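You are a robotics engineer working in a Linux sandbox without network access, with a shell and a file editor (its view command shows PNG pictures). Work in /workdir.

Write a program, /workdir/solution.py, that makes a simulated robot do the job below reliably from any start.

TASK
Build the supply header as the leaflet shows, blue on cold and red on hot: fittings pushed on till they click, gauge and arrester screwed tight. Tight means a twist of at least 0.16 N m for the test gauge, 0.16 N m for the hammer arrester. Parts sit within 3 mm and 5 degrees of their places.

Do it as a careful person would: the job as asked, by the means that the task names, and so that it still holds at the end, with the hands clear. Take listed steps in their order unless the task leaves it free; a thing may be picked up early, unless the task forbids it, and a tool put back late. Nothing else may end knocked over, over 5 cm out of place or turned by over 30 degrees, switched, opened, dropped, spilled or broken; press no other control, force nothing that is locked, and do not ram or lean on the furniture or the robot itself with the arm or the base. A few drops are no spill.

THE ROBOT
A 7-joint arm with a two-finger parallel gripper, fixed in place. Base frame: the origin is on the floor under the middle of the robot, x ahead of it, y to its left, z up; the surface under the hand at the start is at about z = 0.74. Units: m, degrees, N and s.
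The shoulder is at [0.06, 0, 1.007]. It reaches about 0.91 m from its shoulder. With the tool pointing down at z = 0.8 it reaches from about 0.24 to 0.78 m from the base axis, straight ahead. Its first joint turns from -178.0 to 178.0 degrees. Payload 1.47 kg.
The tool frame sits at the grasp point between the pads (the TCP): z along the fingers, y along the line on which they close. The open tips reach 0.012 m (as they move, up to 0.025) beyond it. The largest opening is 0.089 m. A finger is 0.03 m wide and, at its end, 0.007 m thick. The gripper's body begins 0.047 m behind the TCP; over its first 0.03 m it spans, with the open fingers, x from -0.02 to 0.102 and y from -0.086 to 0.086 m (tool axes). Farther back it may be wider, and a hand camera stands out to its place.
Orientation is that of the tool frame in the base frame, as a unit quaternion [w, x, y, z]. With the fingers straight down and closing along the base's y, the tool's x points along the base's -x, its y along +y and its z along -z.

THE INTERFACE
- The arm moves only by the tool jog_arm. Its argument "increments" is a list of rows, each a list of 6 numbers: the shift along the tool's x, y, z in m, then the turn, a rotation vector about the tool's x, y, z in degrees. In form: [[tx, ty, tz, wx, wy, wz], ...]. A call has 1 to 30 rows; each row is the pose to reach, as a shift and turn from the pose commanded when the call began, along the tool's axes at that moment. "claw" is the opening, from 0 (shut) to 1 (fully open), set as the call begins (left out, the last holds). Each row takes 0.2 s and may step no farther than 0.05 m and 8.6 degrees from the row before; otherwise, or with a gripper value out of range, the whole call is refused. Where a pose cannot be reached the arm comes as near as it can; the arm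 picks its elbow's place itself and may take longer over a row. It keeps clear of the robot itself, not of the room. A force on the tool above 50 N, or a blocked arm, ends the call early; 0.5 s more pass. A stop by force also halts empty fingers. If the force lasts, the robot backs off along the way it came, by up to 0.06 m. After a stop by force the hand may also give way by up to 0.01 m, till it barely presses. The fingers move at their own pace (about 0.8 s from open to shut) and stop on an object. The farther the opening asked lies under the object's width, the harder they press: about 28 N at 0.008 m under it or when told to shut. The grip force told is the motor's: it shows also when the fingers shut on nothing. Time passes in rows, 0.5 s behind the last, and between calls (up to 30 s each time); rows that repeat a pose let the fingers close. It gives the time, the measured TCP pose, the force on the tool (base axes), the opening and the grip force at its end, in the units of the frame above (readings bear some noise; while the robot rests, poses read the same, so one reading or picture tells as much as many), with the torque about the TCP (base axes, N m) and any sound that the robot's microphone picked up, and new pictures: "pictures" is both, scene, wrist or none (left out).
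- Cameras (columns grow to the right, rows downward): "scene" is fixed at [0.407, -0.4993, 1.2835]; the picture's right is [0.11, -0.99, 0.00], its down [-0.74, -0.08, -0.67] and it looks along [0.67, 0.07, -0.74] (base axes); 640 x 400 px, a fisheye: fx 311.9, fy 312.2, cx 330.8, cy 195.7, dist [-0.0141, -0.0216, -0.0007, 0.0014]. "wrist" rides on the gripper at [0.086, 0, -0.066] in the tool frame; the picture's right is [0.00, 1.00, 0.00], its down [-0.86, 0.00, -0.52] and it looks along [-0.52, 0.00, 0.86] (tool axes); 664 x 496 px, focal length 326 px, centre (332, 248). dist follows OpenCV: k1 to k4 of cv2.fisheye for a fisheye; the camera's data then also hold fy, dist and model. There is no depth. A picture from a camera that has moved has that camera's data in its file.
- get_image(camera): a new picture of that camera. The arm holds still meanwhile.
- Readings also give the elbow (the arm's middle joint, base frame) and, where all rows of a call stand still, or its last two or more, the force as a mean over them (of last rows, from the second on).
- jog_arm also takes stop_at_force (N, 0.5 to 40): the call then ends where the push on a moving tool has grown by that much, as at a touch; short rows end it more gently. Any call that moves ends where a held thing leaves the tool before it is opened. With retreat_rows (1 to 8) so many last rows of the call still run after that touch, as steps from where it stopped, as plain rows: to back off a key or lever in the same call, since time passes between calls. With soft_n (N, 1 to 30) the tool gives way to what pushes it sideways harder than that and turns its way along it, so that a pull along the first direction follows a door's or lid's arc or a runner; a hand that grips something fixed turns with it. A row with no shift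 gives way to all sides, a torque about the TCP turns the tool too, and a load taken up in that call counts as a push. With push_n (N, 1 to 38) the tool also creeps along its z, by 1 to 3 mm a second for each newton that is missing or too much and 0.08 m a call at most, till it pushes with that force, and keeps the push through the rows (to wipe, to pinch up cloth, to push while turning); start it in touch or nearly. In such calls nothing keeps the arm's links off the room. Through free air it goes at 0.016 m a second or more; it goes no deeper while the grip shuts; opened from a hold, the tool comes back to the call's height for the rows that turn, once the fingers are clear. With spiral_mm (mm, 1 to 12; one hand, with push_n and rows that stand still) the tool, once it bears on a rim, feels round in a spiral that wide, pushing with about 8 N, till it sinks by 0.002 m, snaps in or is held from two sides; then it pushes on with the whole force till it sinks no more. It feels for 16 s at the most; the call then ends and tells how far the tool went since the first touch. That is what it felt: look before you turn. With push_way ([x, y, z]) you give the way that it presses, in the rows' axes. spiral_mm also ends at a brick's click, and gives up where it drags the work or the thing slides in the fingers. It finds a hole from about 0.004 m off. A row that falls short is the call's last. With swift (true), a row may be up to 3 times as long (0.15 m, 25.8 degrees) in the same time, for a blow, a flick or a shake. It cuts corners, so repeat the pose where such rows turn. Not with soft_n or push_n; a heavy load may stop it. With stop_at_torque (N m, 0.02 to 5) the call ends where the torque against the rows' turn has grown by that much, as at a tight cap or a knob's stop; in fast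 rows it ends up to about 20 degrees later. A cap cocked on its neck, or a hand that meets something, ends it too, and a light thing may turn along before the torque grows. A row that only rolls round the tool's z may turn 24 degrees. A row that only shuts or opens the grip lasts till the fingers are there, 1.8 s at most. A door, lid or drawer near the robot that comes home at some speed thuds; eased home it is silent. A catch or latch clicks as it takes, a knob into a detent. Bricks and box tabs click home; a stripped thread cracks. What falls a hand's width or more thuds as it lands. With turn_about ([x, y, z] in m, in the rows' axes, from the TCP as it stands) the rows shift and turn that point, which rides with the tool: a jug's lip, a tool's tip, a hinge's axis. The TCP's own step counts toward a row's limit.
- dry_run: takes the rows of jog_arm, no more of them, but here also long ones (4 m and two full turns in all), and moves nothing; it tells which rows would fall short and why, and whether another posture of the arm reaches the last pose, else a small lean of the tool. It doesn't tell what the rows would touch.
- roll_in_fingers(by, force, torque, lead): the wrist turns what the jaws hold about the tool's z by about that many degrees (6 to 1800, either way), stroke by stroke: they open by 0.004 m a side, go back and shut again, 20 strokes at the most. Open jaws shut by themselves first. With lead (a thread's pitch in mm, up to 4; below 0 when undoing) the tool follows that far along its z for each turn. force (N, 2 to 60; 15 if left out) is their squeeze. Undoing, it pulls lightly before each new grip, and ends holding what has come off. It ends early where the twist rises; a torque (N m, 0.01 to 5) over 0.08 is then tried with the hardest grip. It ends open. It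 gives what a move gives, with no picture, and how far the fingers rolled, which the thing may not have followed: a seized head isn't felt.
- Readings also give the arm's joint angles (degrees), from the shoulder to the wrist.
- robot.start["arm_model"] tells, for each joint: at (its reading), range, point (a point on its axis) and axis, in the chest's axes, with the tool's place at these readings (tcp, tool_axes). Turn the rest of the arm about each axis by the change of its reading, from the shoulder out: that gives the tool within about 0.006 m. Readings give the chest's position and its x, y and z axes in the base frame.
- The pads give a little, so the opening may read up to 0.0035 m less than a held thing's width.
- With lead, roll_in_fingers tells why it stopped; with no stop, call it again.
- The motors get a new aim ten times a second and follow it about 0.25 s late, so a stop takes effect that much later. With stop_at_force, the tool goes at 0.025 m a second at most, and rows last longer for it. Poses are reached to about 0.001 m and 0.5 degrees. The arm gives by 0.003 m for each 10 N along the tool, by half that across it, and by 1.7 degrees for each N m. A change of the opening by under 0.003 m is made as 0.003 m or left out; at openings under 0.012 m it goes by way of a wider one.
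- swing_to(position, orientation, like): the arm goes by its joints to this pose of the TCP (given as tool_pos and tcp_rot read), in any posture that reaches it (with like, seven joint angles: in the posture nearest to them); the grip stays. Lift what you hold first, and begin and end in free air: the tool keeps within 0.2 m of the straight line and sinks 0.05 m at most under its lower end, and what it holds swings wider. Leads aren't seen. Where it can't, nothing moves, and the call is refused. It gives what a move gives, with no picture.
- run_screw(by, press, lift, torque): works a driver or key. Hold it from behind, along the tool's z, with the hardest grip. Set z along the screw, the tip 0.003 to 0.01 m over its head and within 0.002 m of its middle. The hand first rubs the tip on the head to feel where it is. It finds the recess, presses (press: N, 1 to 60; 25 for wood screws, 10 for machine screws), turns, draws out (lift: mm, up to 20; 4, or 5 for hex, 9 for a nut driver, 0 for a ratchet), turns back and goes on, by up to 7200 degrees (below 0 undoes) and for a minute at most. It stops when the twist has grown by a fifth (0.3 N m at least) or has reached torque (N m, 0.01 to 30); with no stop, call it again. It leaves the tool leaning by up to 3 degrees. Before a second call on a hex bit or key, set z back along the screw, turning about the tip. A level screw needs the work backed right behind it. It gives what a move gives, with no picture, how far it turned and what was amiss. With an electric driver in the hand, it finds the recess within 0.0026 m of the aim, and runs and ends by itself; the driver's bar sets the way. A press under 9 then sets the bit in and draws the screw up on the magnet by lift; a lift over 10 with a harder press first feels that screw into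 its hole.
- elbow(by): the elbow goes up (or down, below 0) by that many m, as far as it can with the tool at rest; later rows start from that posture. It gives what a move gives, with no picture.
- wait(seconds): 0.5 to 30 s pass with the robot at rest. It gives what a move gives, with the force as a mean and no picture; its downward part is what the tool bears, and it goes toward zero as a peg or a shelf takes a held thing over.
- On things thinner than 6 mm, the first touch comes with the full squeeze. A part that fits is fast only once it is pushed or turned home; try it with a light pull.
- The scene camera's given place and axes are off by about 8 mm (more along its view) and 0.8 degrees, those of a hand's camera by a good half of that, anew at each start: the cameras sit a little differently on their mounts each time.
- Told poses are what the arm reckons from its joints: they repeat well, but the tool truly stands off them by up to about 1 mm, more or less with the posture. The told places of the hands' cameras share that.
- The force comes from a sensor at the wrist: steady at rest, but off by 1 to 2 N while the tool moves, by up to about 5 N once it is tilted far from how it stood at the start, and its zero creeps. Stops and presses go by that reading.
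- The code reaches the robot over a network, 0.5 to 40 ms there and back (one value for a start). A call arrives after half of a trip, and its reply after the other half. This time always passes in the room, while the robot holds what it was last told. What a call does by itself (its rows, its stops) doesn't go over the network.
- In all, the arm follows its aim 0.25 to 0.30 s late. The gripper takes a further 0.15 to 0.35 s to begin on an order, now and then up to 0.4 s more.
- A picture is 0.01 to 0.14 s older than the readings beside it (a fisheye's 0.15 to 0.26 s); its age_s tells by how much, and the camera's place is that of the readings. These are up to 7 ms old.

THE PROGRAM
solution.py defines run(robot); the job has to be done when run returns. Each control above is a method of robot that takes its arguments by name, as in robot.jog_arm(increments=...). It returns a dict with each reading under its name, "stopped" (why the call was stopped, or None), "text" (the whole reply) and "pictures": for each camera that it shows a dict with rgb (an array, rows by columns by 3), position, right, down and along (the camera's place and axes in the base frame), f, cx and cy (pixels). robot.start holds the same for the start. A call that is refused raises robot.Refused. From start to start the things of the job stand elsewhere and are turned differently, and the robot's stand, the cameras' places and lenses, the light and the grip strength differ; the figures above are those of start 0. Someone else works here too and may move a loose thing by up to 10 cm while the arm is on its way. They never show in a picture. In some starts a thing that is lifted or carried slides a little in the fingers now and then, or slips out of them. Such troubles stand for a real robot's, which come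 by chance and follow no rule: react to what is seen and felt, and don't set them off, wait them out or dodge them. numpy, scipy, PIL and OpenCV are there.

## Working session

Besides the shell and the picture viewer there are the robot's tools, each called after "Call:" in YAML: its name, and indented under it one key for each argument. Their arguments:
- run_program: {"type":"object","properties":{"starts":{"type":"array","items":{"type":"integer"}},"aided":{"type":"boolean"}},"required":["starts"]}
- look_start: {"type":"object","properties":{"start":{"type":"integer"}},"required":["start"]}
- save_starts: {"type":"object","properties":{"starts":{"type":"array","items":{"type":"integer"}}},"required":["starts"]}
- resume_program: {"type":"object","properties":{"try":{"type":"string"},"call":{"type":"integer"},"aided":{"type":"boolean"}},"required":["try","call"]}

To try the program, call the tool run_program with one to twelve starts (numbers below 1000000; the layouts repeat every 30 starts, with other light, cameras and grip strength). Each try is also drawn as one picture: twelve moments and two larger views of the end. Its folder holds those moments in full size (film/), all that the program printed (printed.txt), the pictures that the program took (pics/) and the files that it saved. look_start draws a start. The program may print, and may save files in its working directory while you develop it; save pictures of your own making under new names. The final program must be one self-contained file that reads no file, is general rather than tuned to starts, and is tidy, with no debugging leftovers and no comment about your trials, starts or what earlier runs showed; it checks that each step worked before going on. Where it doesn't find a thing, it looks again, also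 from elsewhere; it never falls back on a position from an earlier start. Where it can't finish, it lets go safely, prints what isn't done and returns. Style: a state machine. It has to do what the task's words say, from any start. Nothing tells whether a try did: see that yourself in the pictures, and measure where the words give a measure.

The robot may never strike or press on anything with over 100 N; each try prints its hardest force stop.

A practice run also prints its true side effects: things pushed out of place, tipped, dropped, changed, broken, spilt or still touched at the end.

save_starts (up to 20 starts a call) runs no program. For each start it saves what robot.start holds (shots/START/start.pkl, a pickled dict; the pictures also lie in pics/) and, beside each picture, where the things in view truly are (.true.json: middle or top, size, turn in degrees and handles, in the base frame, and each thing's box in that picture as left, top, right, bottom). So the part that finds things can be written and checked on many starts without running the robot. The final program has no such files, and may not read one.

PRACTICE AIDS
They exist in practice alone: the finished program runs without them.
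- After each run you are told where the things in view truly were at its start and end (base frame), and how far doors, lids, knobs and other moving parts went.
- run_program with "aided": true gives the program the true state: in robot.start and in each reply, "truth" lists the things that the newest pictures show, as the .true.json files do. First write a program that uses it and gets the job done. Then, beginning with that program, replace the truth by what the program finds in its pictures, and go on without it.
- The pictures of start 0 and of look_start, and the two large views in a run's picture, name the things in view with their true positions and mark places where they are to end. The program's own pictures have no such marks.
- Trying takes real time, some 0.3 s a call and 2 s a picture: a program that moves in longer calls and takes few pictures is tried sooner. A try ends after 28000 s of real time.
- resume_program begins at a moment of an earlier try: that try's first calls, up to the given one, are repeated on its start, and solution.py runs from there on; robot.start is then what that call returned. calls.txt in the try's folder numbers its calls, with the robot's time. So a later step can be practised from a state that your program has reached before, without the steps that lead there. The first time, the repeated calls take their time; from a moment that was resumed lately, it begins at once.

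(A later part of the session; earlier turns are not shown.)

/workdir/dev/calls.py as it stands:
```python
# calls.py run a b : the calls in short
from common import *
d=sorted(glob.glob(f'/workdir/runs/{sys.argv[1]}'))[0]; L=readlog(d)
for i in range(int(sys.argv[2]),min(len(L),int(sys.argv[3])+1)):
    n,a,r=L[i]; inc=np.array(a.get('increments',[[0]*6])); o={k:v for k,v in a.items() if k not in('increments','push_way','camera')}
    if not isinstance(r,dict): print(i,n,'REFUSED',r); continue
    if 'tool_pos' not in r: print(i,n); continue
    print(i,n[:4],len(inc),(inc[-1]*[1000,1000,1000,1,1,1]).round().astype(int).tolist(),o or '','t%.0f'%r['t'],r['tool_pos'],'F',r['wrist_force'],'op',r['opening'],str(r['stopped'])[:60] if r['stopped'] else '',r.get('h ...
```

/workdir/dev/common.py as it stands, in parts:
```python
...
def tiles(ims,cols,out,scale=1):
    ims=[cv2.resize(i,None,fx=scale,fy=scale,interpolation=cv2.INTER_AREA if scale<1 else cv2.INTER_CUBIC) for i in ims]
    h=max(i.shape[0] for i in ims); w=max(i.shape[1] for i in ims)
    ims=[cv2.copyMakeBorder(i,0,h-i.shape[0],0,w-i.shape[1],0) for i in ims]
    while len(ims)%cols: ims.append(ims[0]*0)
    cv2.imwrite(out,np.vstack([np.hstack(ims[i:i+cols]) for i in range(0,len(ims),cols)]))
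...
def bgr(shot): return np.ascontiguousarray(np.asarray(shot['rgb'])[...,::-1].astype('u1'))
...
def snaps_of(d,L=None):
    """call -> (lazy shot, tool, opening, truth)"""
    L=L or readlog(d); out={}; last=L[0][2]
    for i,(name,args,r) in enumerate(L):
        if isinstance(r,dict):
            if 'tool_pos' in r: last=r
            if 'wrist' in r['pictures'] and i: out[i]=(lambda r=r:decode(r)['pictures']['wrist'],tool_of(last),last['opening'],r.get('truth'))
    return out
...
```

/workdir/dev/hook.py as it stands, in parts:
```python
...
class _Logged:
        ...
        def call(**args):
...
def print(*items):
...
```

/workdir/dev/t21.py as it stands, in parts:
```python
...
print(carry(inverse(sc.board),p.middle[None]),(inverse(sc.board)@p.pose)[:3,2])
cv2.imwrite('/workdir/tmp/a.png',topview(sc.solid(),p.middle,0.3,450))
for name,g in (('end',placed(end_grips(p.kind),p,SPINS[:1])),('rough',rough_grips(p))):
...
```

Call:
run_program:
  starts: [63,66,69,73,74,75,76,77,78,80,81,82]
  aided: true

```text
start 63: the program ran to its end; ended at 1398 s after 776 calls; force stops 0; side effects: none; picture: runs/021_start63/film.png
truly, at the start (base frame, m): blue shut-off valve middle [0.489, 0.39, 0.751], turned 0.0 degrees; blue pipe tail middle [0.7, 0.44, 0.785], turned -90.0 degrees; brass end cap middle [0.718, 0.111, 0.754], turned -11.0 degrees; blue shut-off valve middle [0.596, 0.492, 0.751], turned 90.0 degrees; blue pipe tail middle [0.7, 0.39, 0.785], turned -90.0 degrees; brass end cap middle [0.779, 0.12, 0.754], turned -13.0 degrees; brass end cap middle [0.77, 0.308, 0.754], turned -118.0 degrees; test gauge middle [0.731, 0.192, 0.764], turned 136.0 degrees; red shut-off valve middle [0.515, -0.308, 0.751], turned -156.0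 degrees; red pipe tail middle [0.7, -0.26, 0.785], turned -90.0 degrees; brass end cap middle [0.468, -0.139, 0.754], turned -95.0 degrees; red shut-off valve middle [0.737, 0.044, 0.751], turned 57.0 degrees; red pipe tail middle [0.7, -0.21, 0.785], turned -90.0 degrees; brass end cap middle [0.776, -0.322, 0.754], turned -159.0 degrees; brass end cap middle [0.62, -0.329, 0.754], turned -159.0 degrees; hammer arrester middle [0.48, -0.211, 0.754], turned -90.0 degrees
truly, at the end (base frame, m): blue shut-off valve middle [0.643, 0.205, 0.833], turned -89.0 degrees; blue pipe tail middle [0.65, 0.13, 0.884], turned -111.0 degrees; brass end cap middle [0.65, 0.055, 0.816], turned -13.0 degrees; blue shut-off valve middle [0.643, 0.13, 0.833], turned -89.0 degrees; blue pipe tail middle [0.65, 0.205, 0.884], turned -110.0 degrees; brass end cap middle [0.57, 0.125, 0.816], turned -7.0 degrees; brass end cap middle [0.65, 0.205, 0.918], turned -117.0 degrees; test gauge middle [0.65, -0.03, 0.826], turned 127.0 degrees; red shut-off valve middle [0.563, 0.05, 0.833], turned -90.0 degrees; red pipe tail middle [0.57, 0.05, 0.884], turned -70.0 degrees; brass end cap middle [0.65, 0.13, 0.918], turned -69.0 degrees; red shut-off valve middle [0.563, -0.025, 0.833], turned -88.0 degrees; red pipe tail middle [0.57, -0.025, 0.884], turned -82.0 degrees; brass end cap middle [0.57, 0.05, 0.918], turned -131.0 degrees; brass end cap middle [0.57, -0.025, 0.918], turned -142.0 degrees; hammer arrester middle [0.57, 0.21, 0.853], turned -36.0 degrees
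the header is built

start 66: the program ran to its end; ended at 1539 s after 857 calls; force stops 0; side effects: none; picture: runs/021_start66/film.png
truly, at the start (base frame, m): blue shut-off valve middle [0.686, 0.36, 0.751], turned 3.0 degrees; blue pipe tail middle [0.7, 0.24, 0.785], turned -90.0 degrees; brass end cap middle [0.362, 0.16, 0.754], turned 116.0 degrees; blue shut-off valve middle [0.758, 0.105, 0.751], turned 66.0 degrees; blue pipe tail middle [0.7, 0.19, 0.785], turned -90.0 degrees; brass end cap middle [0.796, -0.025, 0.754], turned -167.0 degrees; brass end cap middle [0.453, 0.035, 0.754], turned -70.0 degrees; test gauge middle [0.608, 0.163, 0.764], turned 20.0 degrees; red shut-off valve middle [0.376, -0.213, 0.751], turned 134.0 degrees; red pipe tail middle [0.7, -0.46, 0.785], turned -90.0 degrees; brass end cap middle [0.649, -0.396, 0.754], turned -132.0 degrees; red shut-off valve middle [0.469, -0.063, 0.751], turned 33.0 degrees; red pipe tail middle [0.7, -0.41, 0.785], turned -90.0 degrees; brass end cap middle [0.569, -0.351, 0.754], turned -65.0 degrees; brass end cap middle [0.572, -0.486, 0.754], turned 140.0 degrees; hammer arrester middle [0.512, -0.424, 0.754], turned -171.0 degrees
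truly, at the end (base frame, m): blue shut-off valve middle [0.643, -0.07, 0.833], turned -91.0 degrees; blue pipe tail middle [0.65, -0.07, 0.884], turned -109.0 degrees; brass end cap middle [0.65, 0.005, 0.918], turned 98.0 degrees; blue shut-off valve middle [0.643, 0.005, 0.833], turned -90.0 degrees; blue pipe tail middle [0.65, 0.005, 0.884], turned -101.0 degrees; brass end cap middle [0.65, -0.145, 0.816], turned -172.0 degrees; brass end cap middle [0.57, -0.075, 0.816], turned -49.0 degrees; test gauge middle [0.65, -0.23, 0.826], turned 31.0 degrees; red shut-off valve middle [0.563, -0.225, 0.833], turned -91.0 degrees; red pipe tail middle [0.57, -0.15, 0.884], turned -72.0 degrees; brass end cap middle [0.57, -0.225, 0.918], turned -139.0 degrees; red shut-off valve middle [0.563, -0.15, 0.833], turned -89.0 degrees; red pipe tail middle [0.57, -0.225, 0.884], turned -75.0 degrees; brass end cap middle [0.65, -0.07, 0.918], turned -53.0 degrees; brass end cap middle [0.57, -0.15, 0.918], turned 169.0 degrees; hammer arrester middle [0.57, 0.01, 0.853], turned -174.0 degrees
the header is built

start 69: the program ran to its end; ended at 796 s after 457 calls; force stops 0; side effects: none; picture: runs/021_start69/film.png
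truly, at the start (base frame, m): blue shut-off valve middle [0.738, -0.009, 0.751], turned -135.0 degrees; blue pipe tail middle [0.7, 0.34, 0.785], turned -90.0 degrees; brass end cap middle [0.533, 0.347, 0.754], turned 49.0 degrees; blue shut-off valve middle [0.398, 0.082, 0.751], turned -103.0 degrees; blue pipe tail middle [0.7, 0.29, 0.785], turned -90.0 degrees; brass end cap middle [0.448, 0.381, 0.754], turned 66.0 degrees; brass end cap middle [0.765, 0.146, 0.754], turned 157.0 degrees; test gauge middle [0.638, 0.407, 0.764], turned 78.0 degrees; red shut-off valve middle [0.485, -0.006, 0.751], turned 97.0 degrees; red pipe tail middle [0.7, -0.36, 0.785], turned -90.0 degrees; brass end cap middle [0.655, -0.204, 0.754], turned -136.0 degrees; red shut-off valve middle [0.752, -0.156, 0.751], turned 54.0 degrees; red pipe tail middle [0.7, -0.31, 0.785], turned -90.0 degrees; brass end cap middle [0.486, -0.243, 0.754], turned 62.0 degrees; brass end cap middle [0.59, -0.276, 0.754], turned 109.0 degrees; hammer arrester middle [0.595, -0.42, 0.754], turned -9.0 degrees
truly, at the end (base frame, m): blue shut-off valve middle [0.738, -0.009, 0.751], turned -135.0 degrees; blue pipe tail middle [0.7, 0.34, 0.785], turned -90.0 degrees; brass end cap middle [0.533, 0.347, 0.754], turned 49.0 degrees; blue shut-off valve middle [0.398, 0.082, 0.751], turned -103.0 degrees; blue pipe tail middle [0.7, 0.29, 0.785], turned -90.0 degrees; brass end cap middle [0.448, 0.381, 0.754], turned 66.0 degrees; brass end cap middle [0.765, 0.146, 0.754], turned 157.0 degrees; test gauge middle [0.42, 0.248, 0.764], turned 159.0 degrees; red shut-off valve middle [0.485, -0.006, 0.751], turned 97.0 degrees; red pipe tail middle [0.7, -0.36, 0.785], turned -90.0 degrees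; brass end cap middle [0.655, -0.204, 0.754], turned -136.0 degrees; red shut-off valve middle [0.752, -0.156, 0.751], turned 54.0 degrees; red pipe tail middle [0.7, -0.31, 0.785], turned -90.0 degrees; brass end cap middle [0.486, -0.243, 0.754], turned 62.0 degrees; brass end cap middle [0.59, -0.276, 0.754], turned 109.0 degrees; hammer arrester middle [0.57, 0.11, 0.853], turned -160.0 degrees
not mounted: test gauge, end cap, end cap, blue valve, blue valve, red valve, red valve, blue tail, blue tail, red tail, red tail, end cap, end cap, end cap, end cap

start 73: the program ran to its end; ended at 1531 s after 848 calls; force stops 0; side effects: none; picture: runs/021_start73/film.png
truly, at the start (base frame, m): blue shut-off valve middle [0.485, 0.277, 0.751], turned 157.0 degrees; blue pipe tail middle [0.7, 0.54, 0.785], turned -90.0 degrees; brass end cap middle [0.747, 0.13, 0.754], turned 39.0 degrees; blue shut-off valve middle [0.776, 0.379, 0.751], turned -71.0 degrees; blue pipe tail middle [0.7, 0.49, 0.785], turned -90.0 degrees; brass end cap middle [0.777, 0.057, 0.754], turned -3.0 degrees; brass end cap middle [0.414, 0.325, 0.754], turned -14.0 degrees; test gauge middle [0.358, 0.391, 0.764], turned 82.0 degrees; red shut-off valve middle [0.572, -0.18, 0.751], turned -68.0 degrees; red pipe tail middle [0.7, -0.16, 0.785], turned -90.0 degrees; brass end cap middle [0.469, 0.178, 0.754], turned 140.0 degrees; red shut-off valve middle [0.815, -0.152, 0.751], turned -17.0 degrees; red pipe tail middle [0.7, -0.11, 0.785], turned -90.0 degrees; brass end cap middle [0.38, -0.163, 0.754], turned -47.0 degrees; brass end cap middle [0.71, -0.236, 0.754], turned 149.0 degrees; hammer arrester middle [0.665, -0.023, 0.754], turned -65.0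 degrees
truly, at the end (base frame, m): blue shut-off valve middle [0.643, 0.305, 0.833], turned -91.0 degrees; blue pipe tail middle [0.65, 0.23, 0.884], turned -110.0 degrees; brass end cap middle [0.65, 0.155, 0.816], turned 39.0 degrees; blue shut-off valve middle [0.643, 0.23, 0.833], turned -90.0 degrees; blue pipe tail middle [0.65, 0.305, 0.884], turned -103.0 degrees; brass end cap middle [0.65, 0.23, 0.918], turned -7.0 degrees; brass end cap middle [0.65, 0.305, 0.918], turned -30.0 degrees; test gauge middle [0.65, 0.07, 0.826], turned 63.0 degrees; red shut-off valve middle [0.563, 0.075, 0.833], turned -91.0 degrees; red pipe tail middle [0.57, 0.15, 0.884], turned -71.0 degrees; brass end cap middle [0.57, 0.225, 0.816], turned 112.0 degrees; red shut-off valve middle [0.563, 0.15, 0.833], turned -89.0 degrees; red pipe tail middle [0.57, 0.075, 0.884], turned -80.0 degrees; brass end cap middle [0.57, 0.075, 0.918], turned -30.0 degrees; brass end cap middle [0.57, 0.15, 0.918], turned 169.0 degrees; hammer arrester middle [0.57, 0.31, 0.853], turned -25.0 degrees
the header is built

start 74: the program ran to its end; ended at 1637 s after 891 calls; force stops 0; side effects: none; picture: runs/021_start74/film.png
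truly, at the start (base frame, m): blue shut-off valve middle [0.561, 0.222, 0.751], turned 128.0 degrees; blue pipe tail middle [0.7, 0.34, 0.785], turned -90.0 degrees; brass end cap middle [0.496, -0.05, 0.754], turned 24.0 degrees; blue shut-off valve middle [0.867, 0.225, 0.751], turned -168.0 degrees; blue pipe tail middle [0.7, 0.29, 0.785], turned -90.0 degrees; brass end cap middle [0.486, 0.021, 0.754], turned 150.0 degrees; brass end cap middle [0.598, 0.401, 0.754], turned 4.0 degrees; test gauge middle [0.511, 0.133, 0.764], turned -161.0 degrees; red shut-off valve middle [0.517, -0.261, 0.751], turned 89.0 degrees; red pipe tail middle [0.7, -0.36, 0.785], turned -90.0 degrees; brass end cap middle [0.433, -0.215, 0.754], turned -133.0 degrees; red shut-off valve middle [0.5, -0.122, 0.751], turned -26.0 degrees; red pipe tail middle [0.7, -0.31, 0.785], turned -90.0 degrees; brass end cap middle [0.529, -0.446, 0.754], turned 78.0 degrees; brass end cap middle [0.69, -0.455, 0.754], turned -161.0 degrees; hammer arrester middle [0.43, -0.345, 0.754], turned -167.0 degrees
truly, at the end (base frame, m): blue shut-off valve middle [0.643, 0.105, 0.833], turned -90.0 degrees; blue pipe tail middle [0.65, 0.03, 0.884], turned -121.0 degrees; brass end cap middle [0.65, -0.045, 0.816], turned 28.0 degrees; blue shut-off valve middle [0.643, 0.03, 0.833], turned -90.0 degrees; blue pipe tail middle [0.65, 0.105, 0.884], turned -106.0 degrees; brass end cap middle [0.57, 0.025, 0.816], turned -179.0 degrees; brass end cap middle [0.65, 0.105, 0.918], turned -8.0 degrees; test gauge middle [0.65, -0.13, 0.826], turned 96.0 degrees; red shut-off valve middle [0.563, -0.05, 0.833], turned -90.0 degrees; red pipe tail middle [0.57, -0.05, 0.884], turned -59.0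 degrees; brass end cap middle [0.65, 0.03, 0.918], turned -114.0 degrees; red shut-off valve middle [0.563, -0.125, 0.833], turned -90.0 degrees; red pipe tail middle [0.57, -0.125, 0.884], turned -72.0 degrees; brass end cap middle [0.57, -0.125, 0.918], turned 99.0 degrees; brass end cap middle [0.57, -0.05, 0.918], turned -112.0 degrees; hammer arrester middle [0.57, 0.11, 0.853], turned -173.0 degrees
the header is built

start 75: the program ran to its end; ended at 1408 s after 758 calls; force stops 0; side effects: none; picture: runs/021_start75/film.png
truly, at the start (base frame, m): blue shut-off valve middle [0.731, 0.334, 0.751], turned 123.0 degrees; blue pipe tail middle [0.7, 0.49, 0.785], turned -90.0 degrees; brass end cap middle [0.347, 0.379, 0.754], turned 83.0 degrees; blue shut-off valve middle [0.568, 0.584, 0.751], turned 13.0 degrees; blue pipe tail middle [0.7, 0.44, 0.785], turned -90.0 degrees; brass end cap middle [0.477, 0.354, 0.754], turned -89.0 degrees; brass end cap middle [0.537, 0.425, 0.754], turned -78.0 degrees; test gauge middle [0.736, 0.18, 0.764], turned 62.0 degrees; red shut-off valve middle [0.361, -0.085, 0.751], turned 21.0 degrees; red pipe tail middle [0.7, -0.21, 0.785], turned -90.0 degrees; brass end cap middle [0.448, 0.048, 0.754], turned -127.0 degrees; red shut-off valve middle [0.55, -0.1, 0.751], turned -28.0 degrees; red pipe tail middle [0.7, -0.16, 0.785], turned -90.0 degrees; brass end cap middle [0.64, -0.342, 0.754], turned 132.0 degrees; brass end cap middle [0.415, -0.011, 0.754], turned -149.0 degrees; hammer arrester middle [0.532, -0.239, 0.754], turned -86.0 degrees
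truly, at the end (base frame, m): blue shut-off valve middle [0.643, 0.255, 0.833], turned -90.0 degrees; blue pipe tail middle [0.65, 0.18, 0.884], turned -106.0 degrees; brass end cap middle [0.57, 0.1, 0.918], turned 48.0 degrees; blue shut-off valve middle [0.643, 0.18, 0.833], turned -89.0 degrees; blue pipe tail middle [0.65, 0.255, 0.884], turned -97.0 degrees; brass end cap middle [0.57, 0.175, 0.816], turned -92.0 degrees; brass end cap middle [0.65, 0.255, 0.918], turned -83.0 degrees; test gauge middle [0.65, 0.02, 0.826], turned 58.0 degrees; red shut-off valve middle [0.563, 0.1, 0.833], turned -90.0 degrees; red pipe tail middle [0.57, 0.1, 0.884], turned -76.0 degrees; brass end cap middle [0.65, 0.105, 0.816], turned -128.0 degrees; red shut-off valve middle [0.563, 0.025, 0.833], turned -89.0 degrees; red pipe tail middle [0.57, 0.025, 0.884], turned -83.0 degrees; brass end cap middle [0.57, 0.025, 0.918], turned 158.0 degrees; brass end cap middle [0.65, 0.18, 0.918], turned -135.0 degrees; hammer arrester middle [0.57, 0.26, 0.853], turned -23.0 degrees
the header is built

start 76: the program ran to its end; ended at 1844 s after 1054 calls; force stops 0; side effects: none; picture: runs/021_start76/film.png
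truly, at the start (base frame, m): blue shut-off valve middle [0.744, 0.337, 0.751], turned -44.0 degrees; blue pipe tail middle [0.7, 0.54, 0.785], turned -90.0 degrees; brass end cap middle [0.409, 0.28, 0.754], turned -17.0 degrees; blue shut-off valve middle [0.447, 0.621, 0.751], turned 127.0 degrees; blue pipe tail middle [0.7, 0.49, 0.785], turned -90.0 degrees; brass end cap middle [0.449, 0.362, 0.754], turned 116.0 degrees; brass end cap middle [0.614, 0.444, 0.754], turned 165.0 degrees; test gauge middle [0.442, 0.51, 0.764], turned 20.0 degrees; red shut-off valve middle [0.498, -0.019, 0.751], turned -137.0 degrees; red pipe tail middle [0.7, -0.16, 0.785], turned -90.0 degrees; brass end cap middle [0.629, -0.146, 0.754], turned 81.0 degrees; red shut-off valve middle [0.747, 0.221, 0.751], turned 158.0 degrees; red pipe tail middle [0.7, -0.11, 0.785], turned -90.0 degrees; brass end cap middle [0.71, 0.096, 0.754], turned 23.0 degrees; brass end cap middle [0.671, -0.006, 0.754], turned -80.0 degrees; hammer arrester middle [0.444, 0.113, 0.754], turned 18.0 degrees
truly, at the end (base frame, m): blue shut-off valve middle [0.643, 0.305, 0.833], turned -90.0 degrees; blue pipe tail middle [0.65, 0.23, 0.884], turned -121.0 degrees; brass end cap middle [0.57, 0.225, 0.816], turned -13.0 degrees; blue shut-off valve middle [0.643, 0.23, 0.833], turned -89.0 degrees; blue pipe tail middle [0.65, 0.305, 0.884], turned -103.0 degrees; brass end cap middle [0.57, 0.15, 0.918], turned 92.0 degrees; brass end cap middle [0.65, 0.305, 0.918], turned 162.0 degrees; test gauge middle [0.65, 0.07, 0.826], turned 5.0 degrees; red shut-off valve middle [0.563, 0.075, 0.833], turned -90.0 degrees; red pipe tail middle [0.57, 0.15, 0.884], turned -60.0 degrees; brass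 end cap middle [0.57, 0.075, 0.918], turned 85.0 degrees; red shut-off valve middle [0.563, 0.15, 0.833], turned -90.0 degrees; red pipe tail middle [0.57, 0.075, 0.884], turned -79.0 degrees; brass end cap middle [0.65, 0.155, 0.816], turned 39.0 degrees; brass end cap middle [0.65, 0.23, 0.918], turned -54.0 degrees; hammer arrester middle [0.57, 0.31, 0.853], turned -72.0 degrees
the header is built

start 77: the program ran to its end; ended at 1798 s after 985 calls; force stops 0; side effects: none; picture: runs/021_start77/film.png
truly, at the start (base frame, m): blue shut-off valve middle [0.365, 0.165, 0.751], turned 67.0 degrees; blue pipe tail middle [0.7, 0.24, 0.785], turned -90.0 degrees; brass end cap middle [0.403, 0.06, 0.754], turned 3.0 degrees; blue shut-off valve middle [0.498, 0.21, 0.751], turned 111.0 degrees; blue pipe tail middle [0.7, 0.19, 0.785], turned -90.0 degrees; brass end cap middle [0.636, 0.275, 0.754], turned -127.0 degrees; brass end cap middle [0.795, 0.188, 0.754], turned 170.0 degrees; test gauge middle [0.641, 0.353, 0.764], turned 125.0 degrees; red shut-off valve middle [0.735, -0.143, 0.751], turned -30.0 degrees; red pipe tail middle [0.7, -0.46, 0.785], turned -90.0 degrees; brass end cap middle [0.579, -0.395, 0.754], turned 146.0 degrees; red shut-off valve middle [0.357, -0.18, 0.751], turned -58.0 degrees; red pipe tail middle [0.7, -0.41, 0.785], turned -90.0 degrees; brass end cap middle [0.506, -0.316, 0.754], turned -101.0 degrees; brass end cap middle [0.704, -0.554, 0.754], turned 51.0 degrees; hammer arrester middle [0.605, -0.302, 0.754], turned -88.0 degrees
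truly, at the end (base frame, m): blue shut-off valve middle [0.643, -0.07, 0.833], turned -90.0 degrees; blue pipe tail middle [0.65, -0.07, 0.884], turned -114.0 degrees; brass end cap middle [0.57, -0.075, 0.816], turned -3.0 degrees; blue shut-off valve middle [0.643, 0.005, 0.833], turned -90.0 degrees; blue pipe tail middle [0.65, 0.005, 0.884], turned -96.0 degrees; brass end cap middle [0.57, -0.15, 0.918], turned -160.0 degrees; brass end cap middle [0.65, 0.005, 0.918], turned 157.0 degrees; test gauge middle [0.65, -0.23, 0.826], turned 108.0 degrees; red shut-off valve middle [0.563, -0.225, 0.833], turned -89.0 degrees; red pipe tail middle [0.57, -0.15, 0.884], turned -60.0 degrees; brass end cap middle [0.65, -0.07, 0.918], turned 156.0 degrees; red shut-off valve middle [0.563, -0.15, 0.833], turned -90.0 degrees; red pipe tail middle [0.57, -0.225, 0.884], turned -77.0 degrees; brass end cap middle [0.65, -0.145, 0.816], turned -82.0 degrees; brass end cap middle [0.57, -0.225, 0.918], turned 172.0 degrees; hammer arrester middle [0.57, 0.01, 0.853], turned -141.0 degrees
the header is built

start 78: the program ran to its end; ended at 2064 s after 1164 calls; force stops 0; side effects: none; picture: runs/021_start78/film.png
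truly, at the start (base frame, m): blue shut-off valve middle [0.736, 0.18, 0.751], turned 71.0 degrees; blue pipe tail middle [0.7, 0.34, 0.785], turned -90.0 degrees; brass end cap middle [0.772, -0.085, 0.754], turned -34.0 degrees; blue shut-off valve middle [0.561, 0.266, 0.751], turned -112.0 degrees; blue pipe tail middle [0.7, 0.29, 0.785], turned -90.0 degrees; brass end cap middle [0.642, 0.37, 0.754], turned 140.0 degrees; brass end cap middle [0.529, 0.427, 0.754], turned 114.0 degrees; test gauge middle [0.466, 0.122, 0.764], turned 57.0 degrees; red shut-off valve middle [0.607, -0.314, 0.751], turned -77.0 degrees; red pipe tail middle [0.7, -0.36, 0.785], turned -90.0 degrees; brass end cap middle [0.451, -0.26, 0.754], turned 97.0 degrees; red shut-off valve middle [0.466, 0.007, 0.751], turned -14.0 degrees; red pipe tail middle [0.7, -0.31, 0.785], turned -90.0 degrees; brass end cap middle [0.594, -0.424, 0.754], turned 44.0 degrees; brass end cap middle [0.471, -0.188, 0.754], turned 108.0 degrees; hammer arrester middle [0.75, -0.205, 0.754], turned 40.0 degrees
truly, at the end (base frame, m): blue shut-off valve middle [0.643, 0.105, 0.833], turned -90.0 degrees; blue pipe tail middle [0.65, 0.03, 0.884], turned 71.0 degrees; brass end cap middle [0.65, -0.045, 0.816], turned -22.0 degrees; blue shut-off valve middle [0.643, 0.03, 0.833], turned -90.0 degrees; blue pipe tail middle [0.65, 0.105, 0.884], turned -110.0 degrees; brass end cap middle [0.65, 0.105, 0.918], turned 126.0 degrees; brass end cap middle [0.57, -0.05, 0.918], turned 88.0 degrees; test gauge middle [0.65, -0.13, 0.826], turned -83.0 degrees; red shut-off valve middle [0.563, -0.05, 0.833], turned -89.0 degrees; red pipe tail middle [0.57, -0.05, 0.884], turned -59.0 degrees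; brass end cap middle [0.65, 0.03, 0.918], turned 149.0 degrees; red shut-off valve middle [0.563, -0.125, 0.833], turned -89.0 degrees; red pipe tail middle [0.57, -0.125, 0.884], turned -21.0 degrees; brass end cap middle [0.57, -0.125, 0.918], turned 51.0 degrees; brass end cap middle [0.57, 0.025, 0.816], turned 105.0 degrees; hammer arrester middle [0.57, 0.11, 0.853], turned -91.0 degrees
the header is built

start 80: the program ran to its end; ended at 1426 s after 797 calls; force stops 0; side effects: none; picture: runs/021_start80/film.png
truly, at the start (base frame, m): blue shut-off valve middle [0.636, 0.411, 0.751], turned -40.0 degrees; blue pipe tail middle [0.7, 0.34, 0.785], turned -90.0 degrees; brass end cap middle [0.515, 0.18, 0.754], turned -53.0 degrees; blue shut-off valve middle [0.472, 0.308, 0.751], turned -114.0 degrees; blue pipe tail middle [0.7, 0.29, 0.785], turned -90.0 degrees; brass end cap middle [0.53, 0.429, 0.754], turned 131.0 degrees; brass end cap middle [0.537, 0.239, 0.754], turned 85.0 degrees; test gauge middle [0.693, 0.183, 0.764], turned -84.0 degrees; red shut-off valve middle [0.762, -0.149, 0.751], turned 108.0 degrees; red pipe tail middle [0.7, -0.36, 0.785], turned -90.0 degrees; brass end cap middle [0.545, -0.223, 0.754], turned -45.0 degrees; red shut-off valve middle [0.524, -0.344, 0.751], turned 19.0 degrees; red pipe tail middle [0.7, -0.31, 0.785], turned -90.0 degrees; brass end cap middle [0.481, -0.018, 0.754], turned -91.0 degrees; brass end cap middle [0.445, -0.105, 0.754], turned 103.0 degrees; hammer arrester middle [0.785, -0.022, 0.754], turned 95.0 degrees
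truly, at the end (base frame, m): blue shut-off valve middle [0.643, 0.03, 0.833], turned -89.0 degrees; blue pipe tail middle [0.65, 0.03, 0.884], turned -124.0 degrees; brass end cap middle [0.57, 0.025, 0.816], turned -114.0 degrees; blue shut-off valve middle [0.643, 0.105, 0.833], turned -90.0 degrees; blue pipe tail middle [0.65, 0.105, 0.884], turned -99.0 degrees; brass end cap middle [0.57, -0.05, 0.918], turned 97.0 degrees; brass end cap middle [0.65, 0.105, 0.918], turned 70.0 degrees; test gauge middle [0.65, -0.13, 0.826], turned -108.0 degrees; red shut-off valve middle [0.563, -0.125, 0.833], turned -89.0 degrees; red pipe tail middle [0.57, -0.05, 0.884], turned -64.0 degrees; brass end cap middle [0.57, -0.125, 0.918], turned -38.0 degrees; red shut-off valve middle [0.563, -0.05, 0.833], turned -90.0 degrees; red pipe tail middle [0.57, -0.125, 0.884], turned -78.0 degrees; brass end cap middle [0.65, -0.045, 0.816], turned -54.0 degrees; brass end cap middle [0.65, 0.03, 0.918], turned 137.0 degrees; hammer arrester middle [0.57, 0.11, 0.853], turned 178.0 degrees
the header is built

start 81: the program ran to its end; ended at 1987 s after 1132 calls; force stops 0; side effects: none; picture: runs/021_start81/film.png
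truly, at the start (base frame, m): blue shut-off valve middle [0.493, 0.082, 0.751], turned 3.0 degrees; blue pipe tail middle [0.7, 0.49, 0.785], turned -90.0 degrees; brass end cap middle [0.45, 0.145, 0.754], turned -6.0 degrees; blue shut-off valve middle [0.724, 0.218, 0.751], turned 134.0 degrees; blue pipe tail middle [0.7, 0.44, 0.785], turned -90.0 degrees; brass end cap middle [0.455, 0.198, 0.754], turned 54.0 degrees; test gauge middle [0.747, 0.36, 0.764], turned -156.0 degrees; red shut-off valve middle [0.557, -0.095, 0.751], turned 174.0 degrees; red pipe tail middle [0.7, -0.21, 0.785], turned -90.0 degrees; brass end cap middle [0.614, -0.11, 0.754], turned 3.0 degrees; red shut-off valve middle [0.504, -0.258, 0.751], turned 55.0 degrees; red pipe tail middle [0.7, -0.16, 0.785], turned -90.0 degrees; brass end cap middle [0.38, -0.111, 0.754], turned 177.0 degrees; brass end cap middle [0.773, -0.251, 0.754], turned -13.0 degrees; hammer arrester middle [0.749, 0.098, 0.754], turned -46.0 degrees
truly, at the end (base frame, m): blue shut-off valve middle [0.643, 0.255, 0.833], turned -89.0 degrees; blue pipe tail middle [0.65, 0.18, 0.884], turned -113.0 degrees; brass end cap middle [0.65, 0.105, 0.816], turned -40.0 degrees; blue shut-off valve middle [0.643, 0.18, 0.833], turned -89.0 degrees; blue pipe tail middle [0.65, 0.255, 0.884], turned -100.0 degrees; brass end cap middle [0.65, 0.255, 0.918], turned 22.0 degrees; brass end cap middle [0.57, 0.175, 0.816], turned 38.0 degrees; test gauge middle [0.65, 0.02, 0.826], turned -96.0 degrees; red shut-off valve middle [0.563, 0.025, 0.833], turned -91.0 degrees; red pipe tail middle [0.57, 0.1, 0.884], turned -71.0 degrees; brass end cap middle [0.65, 0.18, 0.918], turned 26.0 degrees; red shut-off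 valve middle [0.563, 0.1, 0.833], turned -90.0 degrees; red pipe tail middle [0.57, 0.025, 0.884], turned -81.0 degrees; brass end cap middle [0.57, 0.025, 0.918], turned 36.0 degrees; brass end cap middle [0.57, 0.1, 0.918], turned 20.0 degrees; hammer arrester middle [0.57, 0.26, 0.853], turned -160.0 degrees
the header is built

start 82: the program ran to its end; ended at 2236 s after 1294 calls; force stops 0; side effects: none; picture: runs/021_start82/film.png
truly, at the start (base frame, m): blue shut-off valve middle [0.554, 0.285, 0.751], turned -7.0 degrees; blue pipe tail middle [0.7, 0.34, 0.785], turned -90.0 degrees; brass end cap middle [0.727, 0.062, 0.754], turned 92.0 degrees; blue shut-off valve middle [0.767, 0.382, 0.751], turned -71.0 degrees; blue pipe tail middle [0.7, 0.29, 0.785], turned -90.0 degrees; brass end cap middle [0.612, 0.322, 0.754], turned 121.0 degrees; brass end cap middle [0.497, 0.058, 0.754], turned 23.0 degrees; test gauge middle [0.504, 0.163, 0.764], turned -164.0 degrees; red shut-off valve middle [0.47, 0.0, 0.751], turned 90.0 degrees; red pipe tail middle [0.7, -0.36, 0.785], turned -90.0 degrees; brass end cap middle [0.783, -0.418, 0.754], turned 19.0 degrees; red shut-off valve middle [0.439, -0.128, 0.751], turned 127.0 degrees; red pipe tail middle [0.7, -0.31, 0.785], turned -90.0 degrees; brass end cap middle [0.734, -0.048, 0.754], turned 167.0 degrees; brass end cap middle [0.431, -0.264, 0.754], turned -116.0 degrees; hammer arrester middle [0.691, -0.467, 0.754], turned 27.0 degrees
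truly, at the end (base frame, m): blue shut-off valve middle [0.643, 0.105, 0.833], turned -90.0 degrees; blue pipe tail middle [0.65, 0.03, 0.884], turned -116.0 degrees; brass end cap middle [0.65, 0.105, 0.918], turned 113.0 degrees; blue shut-off valve middle [0.643, 0.03, 0.833], turned -89.0 degrees; blue pipe tail middle [0.65, 0.105, 0.884], turned -96.0 degrees; brass end cap middle [0.65, 0.03, 0.918], turned 106.0 degrees; brass end cap middle [0.57, 0.025, 0.816], turned 21.0 degrees; test gauge middle [0.65, -0.13, 0.826], turned 52.0 degrees; red shut-off valve middle [0.563, -0.05, 0.833], turned -89.0 degrees; red pipe tail middle [0.57, -0.05, 0.884], turned -43.0 degrees; brass end cap middle [0.57, -0.05, 0.918], turned 98.0 degrees; red shut-off valve middle [0.563, -0.125, 0.833], turned -89.0 degrees; red pipe tail middle [0.57, -0.125, 0.884], turned -83.0 degrees; brass end cap middle [0.65, -0.045, 0.816], turned 131.0 degrees; brass end cap middle [0.57, -0.125, 0.918], turned -96.0 degrees; hammer arrester middle [0.57, 0.11, 0.853], turned 176.0 degrees
the header is built
```

```bash
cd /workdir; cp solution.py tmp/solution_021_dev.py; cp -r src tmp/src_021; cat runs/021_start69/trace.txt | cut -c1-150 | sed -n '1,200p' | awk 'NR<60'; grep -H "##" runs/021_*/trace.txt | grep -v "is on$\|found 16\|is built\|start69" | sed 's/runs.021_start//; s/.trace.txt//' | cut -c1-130
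```

```text
[43] ## found 16 parts
[49] confirm 0.83 0.97
[49] see hammer arrester [0.6, -0.4, 0.0, 0.0, 0.0, -0.3] shift 12.0mm
[54] grip 28.5mm 29.0mm 0.32 [-0.4, 0.8, 1.9]
[60] fits 0.59 [-0.6, -0.6, -0.2, 0.0, 0.4, -0.0]
[64] down [0.2, 0.2, 0.5] [-0.6, 0.4, 0.7]
[71] confirm 0.78 0.95
[71] see hammer arrester [-0.4, 3.1, 0.2, -0.1, 0.0, -0.2] shift 12.0mm
[76] grip 28.5mm 29.0mm 30.14 [-0.7, 2.4, 2.0]
[82] fits 0.46 [0.2, -0.2, -0.6, -0.0, 0.2, 0.0]
[82] fits 0.27 [-8.5, -0.2, 11.5, -0.0, 11.0, 0.0]
[86] down [0.8, -0.3, -0.1] [0.7, 2.3, 2.7]
[95] confirm 0.75 0.56
[95] see hammer arrester [0.9, -0.6, 0.0, 0.0, 0.0, -0.0] mount 12.0mm
[100] grip 28.5mm 29.0mm 0.0mm [-0.4, 0.1, 0.4]
[107] fits 0.61 [-0.0, -0.4, 0.3, 0.0, -0.5, -0.0]
[111] touch 7.3mm [0.7, -0.7, 0.0]
[112] roll 1030.00 None
[113] roll 386.00 the twist at the wrist rose to the torque asked for
[119] top -0.3mm 0.0mm [-0.5, 0.1, 1.2]
[120] ## 1: the hammer arrester is on
[125] confirm 0.65 0.84
[125] see test gauge [0.4, -0.0, 0.0, 0.0, 0.0, -0.0] mount 12.0mm
[130] grip 49.8mm 50.0mm 0.0mm [-0.3, 0.1, 0.4]
[132] ## stopped in row 3: the held thing left the tool; the commanded pose is now the measured one
[167] free 0.37 [-0.9, 5.5, -3.5, 10.5, -1.5, -0.9] [0.6, 0.3, 0.8] 175.05
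[167] inspect test gauge [0.6, 0.3, 0.8] 172.21 4 ('test gauge', array([0.6402, 0.2786, 0.7637]), 180)
[167] around []
[174] confirm 0.52 0.79
[174] see test gauge [1.5, -1.0, -0.9, 0.0, 0.0, 0.0] shift 12.0mm
[179] grip 49.8mm 50.0mm 30.06 [0.5, 0.7, 3.6]
[180] ## stopped in row 4: the held thing left the tool; the commanded pose is now the measured one
[189] fits 0.25 [-0.7, 0.9, -2.0, -0.0, 0.1, -0.0]
[189] fits 0.38 [6.2, -0.8, 29.7, 0.0, -2.1, 0.0]
[192] down [0.4, -0.7, 27.0] [-0.6, 0.6, 1.3]
[230] free 0.52 [-0.4, 0.7, -1.3, 1.4, 5.6, 0.4] [0.4, 0.2, 0.8] 12.01
[230] inspect test gauge [0.4, 0.2, 0.8] 179.17 4 ('end cap', array([0.4183, 0.2494, 0.7748]), 12)
[230] around ['test gauge']
[254] around ['test gauge']
[272] around ['test gauge']
[294] around ['test gauge']
[294] ## no test gauge is within reach
[312] around ['test gauge']
[334] around ['test gauge']
[352] around ['test gauge']
[374] around ['test gauge']
[374] ## no test gauge is within reach
[392] around ['test gauge']
[412] around ['test gauge']
[430] around ['test gauge']
[452] around ['test gauge']
[452] ## no test gauge is within reach
[457] ## not mounted: test gauge, end cap, end cap, blue valve, blue valve, red valve, red valve, blue tail, blue tail, red tail, red tail, end cap, e
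74:[720] ## the jaws didn't close squarely on the end cap
76:[73] ## the hammer arrester or a part near it has been moved
76:[161] ## the hammer arrester has fallen off
77:[107] ## the hammer arrester sits askew in the fingers
77:[302] ## stopped in row 2: the held thing left the tool; the commanded pose is now the measured one
77:[353] ## stopped in row 8: the held thing left the tool; the commanded pose is now the measured one
78:[100] ## the part has left the fingers
78:[290] ## the jaws didn't close squarely on the end cap
78:[701] ## the part has left the fingers
78:[832] ## the part has left the fingers
78:[1059] ## the part has left the fingers
81:[178] ## the test gauge or a part near it has been moved
81:[374] ## the part has left the fingers
81:[422] ## the part has left the fingers
81:[979] ## the part has left the fingers
82:[134] ## the part has left the fingers
82:[183] ## the jaws didn't close squarely on the test gauge
82:[377] ## stopped in row 12: the held thing left the tool; the commanded pose is now the measured one
82:[427] ## stopped in row 4: the held thing left the tool; the commanded pose is now the measured one
82:[566] ## the arm doesn't get to where it should be
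82:[739] ## stopped in row 4: the held thing left the tool; the commanded pose is now the measured one
82:[879] ## stopped in row 23: the held thing left the tool; the commanded pose is now the measured one
```

```bash
cd /workdir/dev; export OMP_NUM_THREADS=1 OPENBLAS_NUM_THREADS=1; python calls.py 021_start69 176 194 | cut -c1-210; cat > t23.py <<'E'
# t23.py run call... : the pictures
from common import *
d=f'/workdir/runs/{sys.argv[1]}'; SN=snaps_of(d); ims=[]
for c in sys.argv[2:]:
    i=max(j for j in SN if j<=int(c)); im=bgr(SN[i][0]())[40:440,100:564].copy(); cv2.putText(im,str(i),(4,20),0,0.7,(0,255,0),2); ims.append(im)
tiles(ims,4 if len(ims)>6 else 3,'/workdir/tmp/a.png',0.6 if len(ims)>6 else 0.75)
E
python t23.py 021_start69 167 174 189 218 222 230; python - <<'E'
from common import *
SN=snaps_of('/workdir/runs/021_start69')
for i in (167,174,189,230): print(i,[(t['centre'],t['tilt']) for t in SN[i][3] if 'gauge' in t['name']])
E
```

```text
176 jog_ 18 [0, 0, 70, 0, 0, 0] {'stop_at_force': 7} t395 [0.6335, 0.2708, 0.7728] F [0.6, 0.6, 1.3] op 0.0623   
177 jog_ 1 [1, 1, 0, 0, 0, 0]  t396 [0.6318, 0.2707, 0.7717] F [0.6, 0.7, 0.9] op 0.0623   
178 jog_ 1 [-1, 0, 0, 0, 0, 0]  t396 [0.6331, 0.2715, 0.773] F [0.3, 0.4, 1.3] op 0.0623   
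179 jog_ 1 [0, 0, 0, 0, 0, 0] {'claw': 0.0} t398 [0.6332, 0.2714, 0.773] F [0.5, 0.7, 3.6] op 0.0498   
180 jog_ 4 [-13, 0, -22, 0, 0, 0]  t400 [0.6323, 0.2712, 0.7973] F [0.4, 0.5, 1.5] op 0.0388 stopped in row 4: the held thing left the tool; the commande  
181 wait 1 [0, 0, 0, 0, 0, 0] {'seconds': 2} t403 [0.6323, 0.2715, 0.7976] F [0.3, 1.4, 2.2] op 0.0228   
182 jog_ 4 [-8, 0, -13, 0, 0, 0]  t404 [0.6321, 0.271, 0.8116] F [0.4, 0.5, 0.2] op 0.0228   
183 jog_ 3 [-40, 0, -69, 0, 0, 0]  t405 [0.6327, 0.2707, 0.8923] F [0.6, 0.7, 0.6] op 0.0228   
184 jog_ 24 [147, 97, -16, -62, 10, -121]  t411 [0.4664, 0.2637, 0.8322] F [-0.6, 0.4, -0.1] op 0.0228   
185 jog_ 4 [-27, 15, 4, -4, -7, -21]  t412 [0.438, 0.2529, 0.84] F [-0.3, 0.5, 0.3] op 0.0228   
186 jog_ 2 [20, 0, 34, 0, 0, 0]  t413 [0.438, 0.2522, 0.8007] F [-0.4, 0.4, 0.3] op 0.0228   
187 jog_ 1 [0, 0, 0, 0, 0, 0]  t414 [0.4381, 0.2523, 0.8004] F [-0.7, 0.5, 0.6] op 0.0228   
188 jog_ 1 [0, 0, 0, 0, 0, 0]  t415 [0.4383, 0.2523, 0.8002] F [-0.3, 0.5, 0.3] op 0.0228   
189 get_image
190 jog_ 1 [1, -1, 2, 0, 0, 0]  t416 [0.4376, 0.2549, 0.7988] F [-0.5, 0.4, -0.2] op 0.0228   
191 jog_ 1 [0, 1, 1, 0, 0, 0]  t417 [0.4377, 0.2528, 0.7979] F [-0.4, 0.3, 0.3] op 0.0228   
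192 jog_ 7 [10, 0, 17, 0, 0, 0] {'stop_at_force': 5} t418 [0.438, 0.2527, 0.7972] F [-0.6, 0.6, 1.3] op 0.0228 stopped in row 3: the force on the tool changed by as much a  
193 jog_ 1 [0, 0, 0, 0, 0, 0] {'claw': 0.39101123595505616} t419 [0.438, 0.2527, 0.7972] F [-0.4, 0.4, 1.3] op 0.0353   
194 jog_ 3 [0, 0, -70, 0, 0, 0]  t420 [0.4712, 0.2616, 0.8577] F [-0.6, 0.3, 1.0] op 0.0353   
167 [([0.64, 0.277, 0.764], 180)]
174 [([0.64, 0.277, 0.764], 180)]
189 [([0.42, 0.247, 0.767], 180)]
230 [([0.42, 0.248, 0.764], 180)]
```

View /workdir/tmp/a.png

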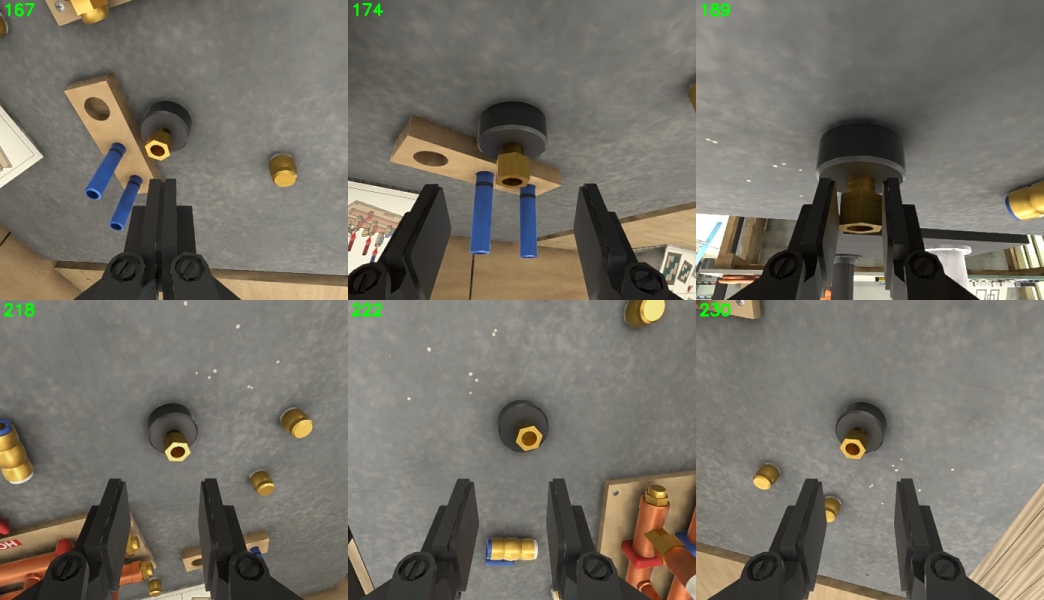

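```bash
cd /workdir; show(){ awk -v a=$2 -v b=$3 '{n=substr($1,2)+0} n>=a && n<=b' runs/021_start$1/trace.txt | cut -c1-140; echo; }; show 74 712 765; show 78 282 335; show 82 134 235; show 76 66 230; show 77 95 135; show 82 545 600; cd dev; python calls.py 021_start82 560 568 j | cut -c1-220
```

```text
[715] confirm 0.98 0.75
[715] see end cap [-0.5, 0.8, 0.0, 0.0, 0.0, -0.0] mount 12.0mm
[720] grip 0.0mm 26.0mm 0.26 [0.0, -0.8, 0.6]
[720] ## the jaws didn't close squarely on the end cap
[760] free 0.92 [0.4, 0.2, -1.7, 0.2, -0.8, 0.1] [0.7, 0.4, 0.8] 0.78
[760] inspect end cap [0.7, 0.4, 0.8] 0.0mm 4 ('end cap', array([0.6746, 0.4179, 0.7541]), 0)
[760] around []
[765] confirm 0.96 0.86
[765] see end cap [0.1, 0.0, 0.0, 0.0, 0.0, -0.0] mount 12.0mm

[285] confirm 0.95 0.80
[285] see end cap [1.8, -0.8, 0.0, -0.0, 0.0, -0.0] mount 12.0mm
[290] grip 0.0mm 26.0mm 0.32 [-0.2, -0.2, -0.1]
[290] ## the jaws didn't close squarely on the end cap
[325] free 0.99 [0.6, -0.4, -1.7, -0.3, 0.3, 0.2] [0.5, -0.3, 0.8] 0.43
[325] inspect end cap [0.5, -0.3, 0.8] 0.0mm 4 ('end cap', array([ 0.4866, -0.2524,  0.7541]), 0)
[325] around []
[330] confirm 0.88 0.75
[330] see end cap [1.0, 0.3, 0.0, 0.0, -0.0, 0.0] mount 12.0mm
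[335] grip 25.2mm 26.0mm 0.11 [-0.4, 0.1, 0.1]

[134] ## the part has left the fingers
[172] free 0.61 [1.3, -0.0, -1.1, 0.2, -0.4, -1.0] [0.5, 0.2, 0.8] 0.49
[172] inspect test gauge [0.5, 0.2, 0.8] 0.0mm 4 ('test gauge', array([0.5046, 0.159 , 0.764 ]), 0)
[172] around []
[178] confirm 0.55 0.77
[178] see test gauge [0.0, 0.2, 0.0, 0.0, -0.0, 0.0] mount 12.0mm
[183] grip 0.0mm 50.0mm 0.16 [-0.5, -0.1, -0.5]
[183] ## the jaws didn't close squarely on the test gauge
[217] free 0.68 [0.6, -0.4, 2.9, 1.0, 0.6, -1.0] [0.4, 0.2, 0.8] 60.30
[217] inspect test gauge [0.4, 0.2, 0.8] 58.91 4 ('test gauge', array([0.4317, 0.2493, 0.7605]), 60)
[217] around []
[224] confirm 0.87 0.42
[224] see test gauge [0.5, -0.5, 0.3, 0.1, -0.0, -0.1] shift 12.0mm
[229] grip 49.6mm 50.0mm 30.74 [-0.2, -0.5, 0.0]
[235] fits 0.39 [-0.1, 0.0, 0.3, -0.0, -0.1, -0.0]
[235] fits 0.27 [-11.3, -0.0, 14.2, 0.0, 4.3, 0.0]

[73] confirm 61.6mm -0.54
[73] ## the hammer arrester or a part near it has been moved
[107] free 0.93 [-0.0, 0.1, -0.8, 0.9, 0.4, -0.8] [0.4, 0.1, 0.8] 90.97
[107] inspect hammer arrester [0.4, 0.1, 0.8] 90.00 4 ('hammer arrester', array([0.3961, 0.1089, 0.7546]), 90)
[107] around []
[112] confirm 0.81 0.96
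[112] see hammer arrester [0.8, 0.5, -0.4, 0.1, 0.0, 0.1] shift 12.0mm
[117] grip 28.4mm 29.0mm 29.87 [-0.1, 0.5, 0.5]
[124] fits 0.47 [-0.2, -0.3, -0.7, -0.0, 0.0, 0.0]
[124] fits 0.39 [-4.7, -0.2, 10.1, -0.0, 13.8, 0.0]
[128] down [-0.2, 0.7, 0.9] [-0.1, 0.2, 0.7]
[137] confirm 0.80 0.81
[137] see hammer arrester [-0.3, 0.9, 0.0, 0.0, 0.0, -0.0] mount 12.0mm
[142] grip 28.4mm 29.0mm 0.26 [-0.1, 0.2, 0.3]
[148] fits 0.57 [0.1, 0.3, -0.4, -0.0, -0.1, 0.0]
[152] touch 6.8mm [3.0, 1.4, -3.9]
[153] roll 180.00 the grip shut on nothing
[161] top -7.2mm 0.0mm [-0.4, 0.4, 0.2]
[161] ## the hammer arrester has fallen off
[197] free 0.86 [1.2, -0.6, -2.8, -0.3, 0.1, 0.8] [0.5, 0.3, 0.8] 90.82
[197] inspect end cap [0.4, 0.3, 0.8] 0.0mm 4 ('hammer arrester', array([0.4979, 0.3354, 0.7546]), 90)
[214] inspect end cap [0.5, 0.3, 0.8] 3.51 4 None
[214] around ['end cap']

[96] confirm 0.74 0.61
[96] see hammer arrester [0.2, -1.6, 0.0, 0.0, 0.0, -0.0] mount 12.0mm
[101] grip 28.3mm 29.0mm 0.26 [0.4, 0.6, 0.5]
[107] fits 5.3mm [-0.4, -0.3, -1.5, -0.0, 0.4, -0.0]
[107] fits 0.20 [10.4, -0.7, 16.5, 0.0, -24.1, -0.0]
[107] ## the hammer arrester sits askew in the fingers
[114] fits 0.22 [0.0, 0.2, 0.8, 0.0, -0.5, -0.0]
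[114] fits 0.61 [-16.5, 0.1, 15.8, -0.0, 24.2, 0.0]
[118] down [-0.2, 0.1, -1.2] [0.0, 0.0, 0.3]

[546] top 2.4mm 0.0mm [-0.3, -0.6, 0.0]
[547] push [-2.2, -0.7, 16.3] 0
[548] push [-3.1, -1.2, 26.5] 1
[554] yaw -0.15 0.75 [0.4, 0.0, 0.0, 0.0, 0.0, -0.2]
[554] ## 5: the blue valve is on
[561] confirm 0.80 0.91
[561] see blue valve [-0.6, 0.2, -0.4, 0.4, 0.0, -0.7] shift 12.0mm
[566] ## the arm doesn't get to where it should be

560 jog_ 1 [0, 0, 0, 0, 0, 0] {'claw': 0.5842696629213484} t1091 [0.7382, 0.3726, 0.8351] F [-0.1, -0.4, -0.8] op 0.0521   [34, 52, -6, 73, -4, 26, 16]
561 get_image
562 jog_ 1 [-1, 1, 0, 1, 1, -1]  t1093 [0.7368, 0.3719, 0.834] F [-0.2, -0.3, -0.3] op 0.0521   [34, 52, -6, 75, -4, 24, 15]
563 jog_ 18 [0, 1, 70, 0, 0, 0] {'stop_at_force': 7} t1097 [0.7715, 0.3829, 0.7797] F [-0.7, -0.7, 5.9] op 0.0517   [32, 67, -5, 56, -3, 28, 14]
564 jog_ 1 [-4, 0, 5, 0, 0, 0]  t1098 [0.7713, 0.3829, 0.7792] F [-1.2, -0.6, 10.3] op 0.0517   [32, 67, -5, 55, -3, 29, 14]
565 jog_ 1 [-3, 0, 4, 0, 0, 0]  t1098 [0.7711, 0.3829, 0.7792] F [-1.8, -1.1, 15.7] op 0.0521   [32, 67, -5, 55, -3, 29, 15]
566 jog_ 1 [-3, 0, 4, 0, 0, 0]  t1099 [0.7704, 0.3847, 0.7788] F [-1.8, -1.0, 20.4] op 0.0521   [32, 67, -5, 54, -3, 29, 14]
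567 wait 1 [0, 0, 0, 0, 0, 0] {'seconds': 2} t1102 [0.7704, 0.3847, 0.7786] F [-1.8, -0.8, 20.1] op 0.0521   [32, 68, -5, 54, -3, 30, 14]
568 jog_ 8 [0, 0, -70, 0, 0, 0]  t1104 [0.7338, 0.3704, 0.8164] F [-0.2, -0.8, -1.0] op 0.0517   [34, 52, -6, 76, -4, 21, 16]
```

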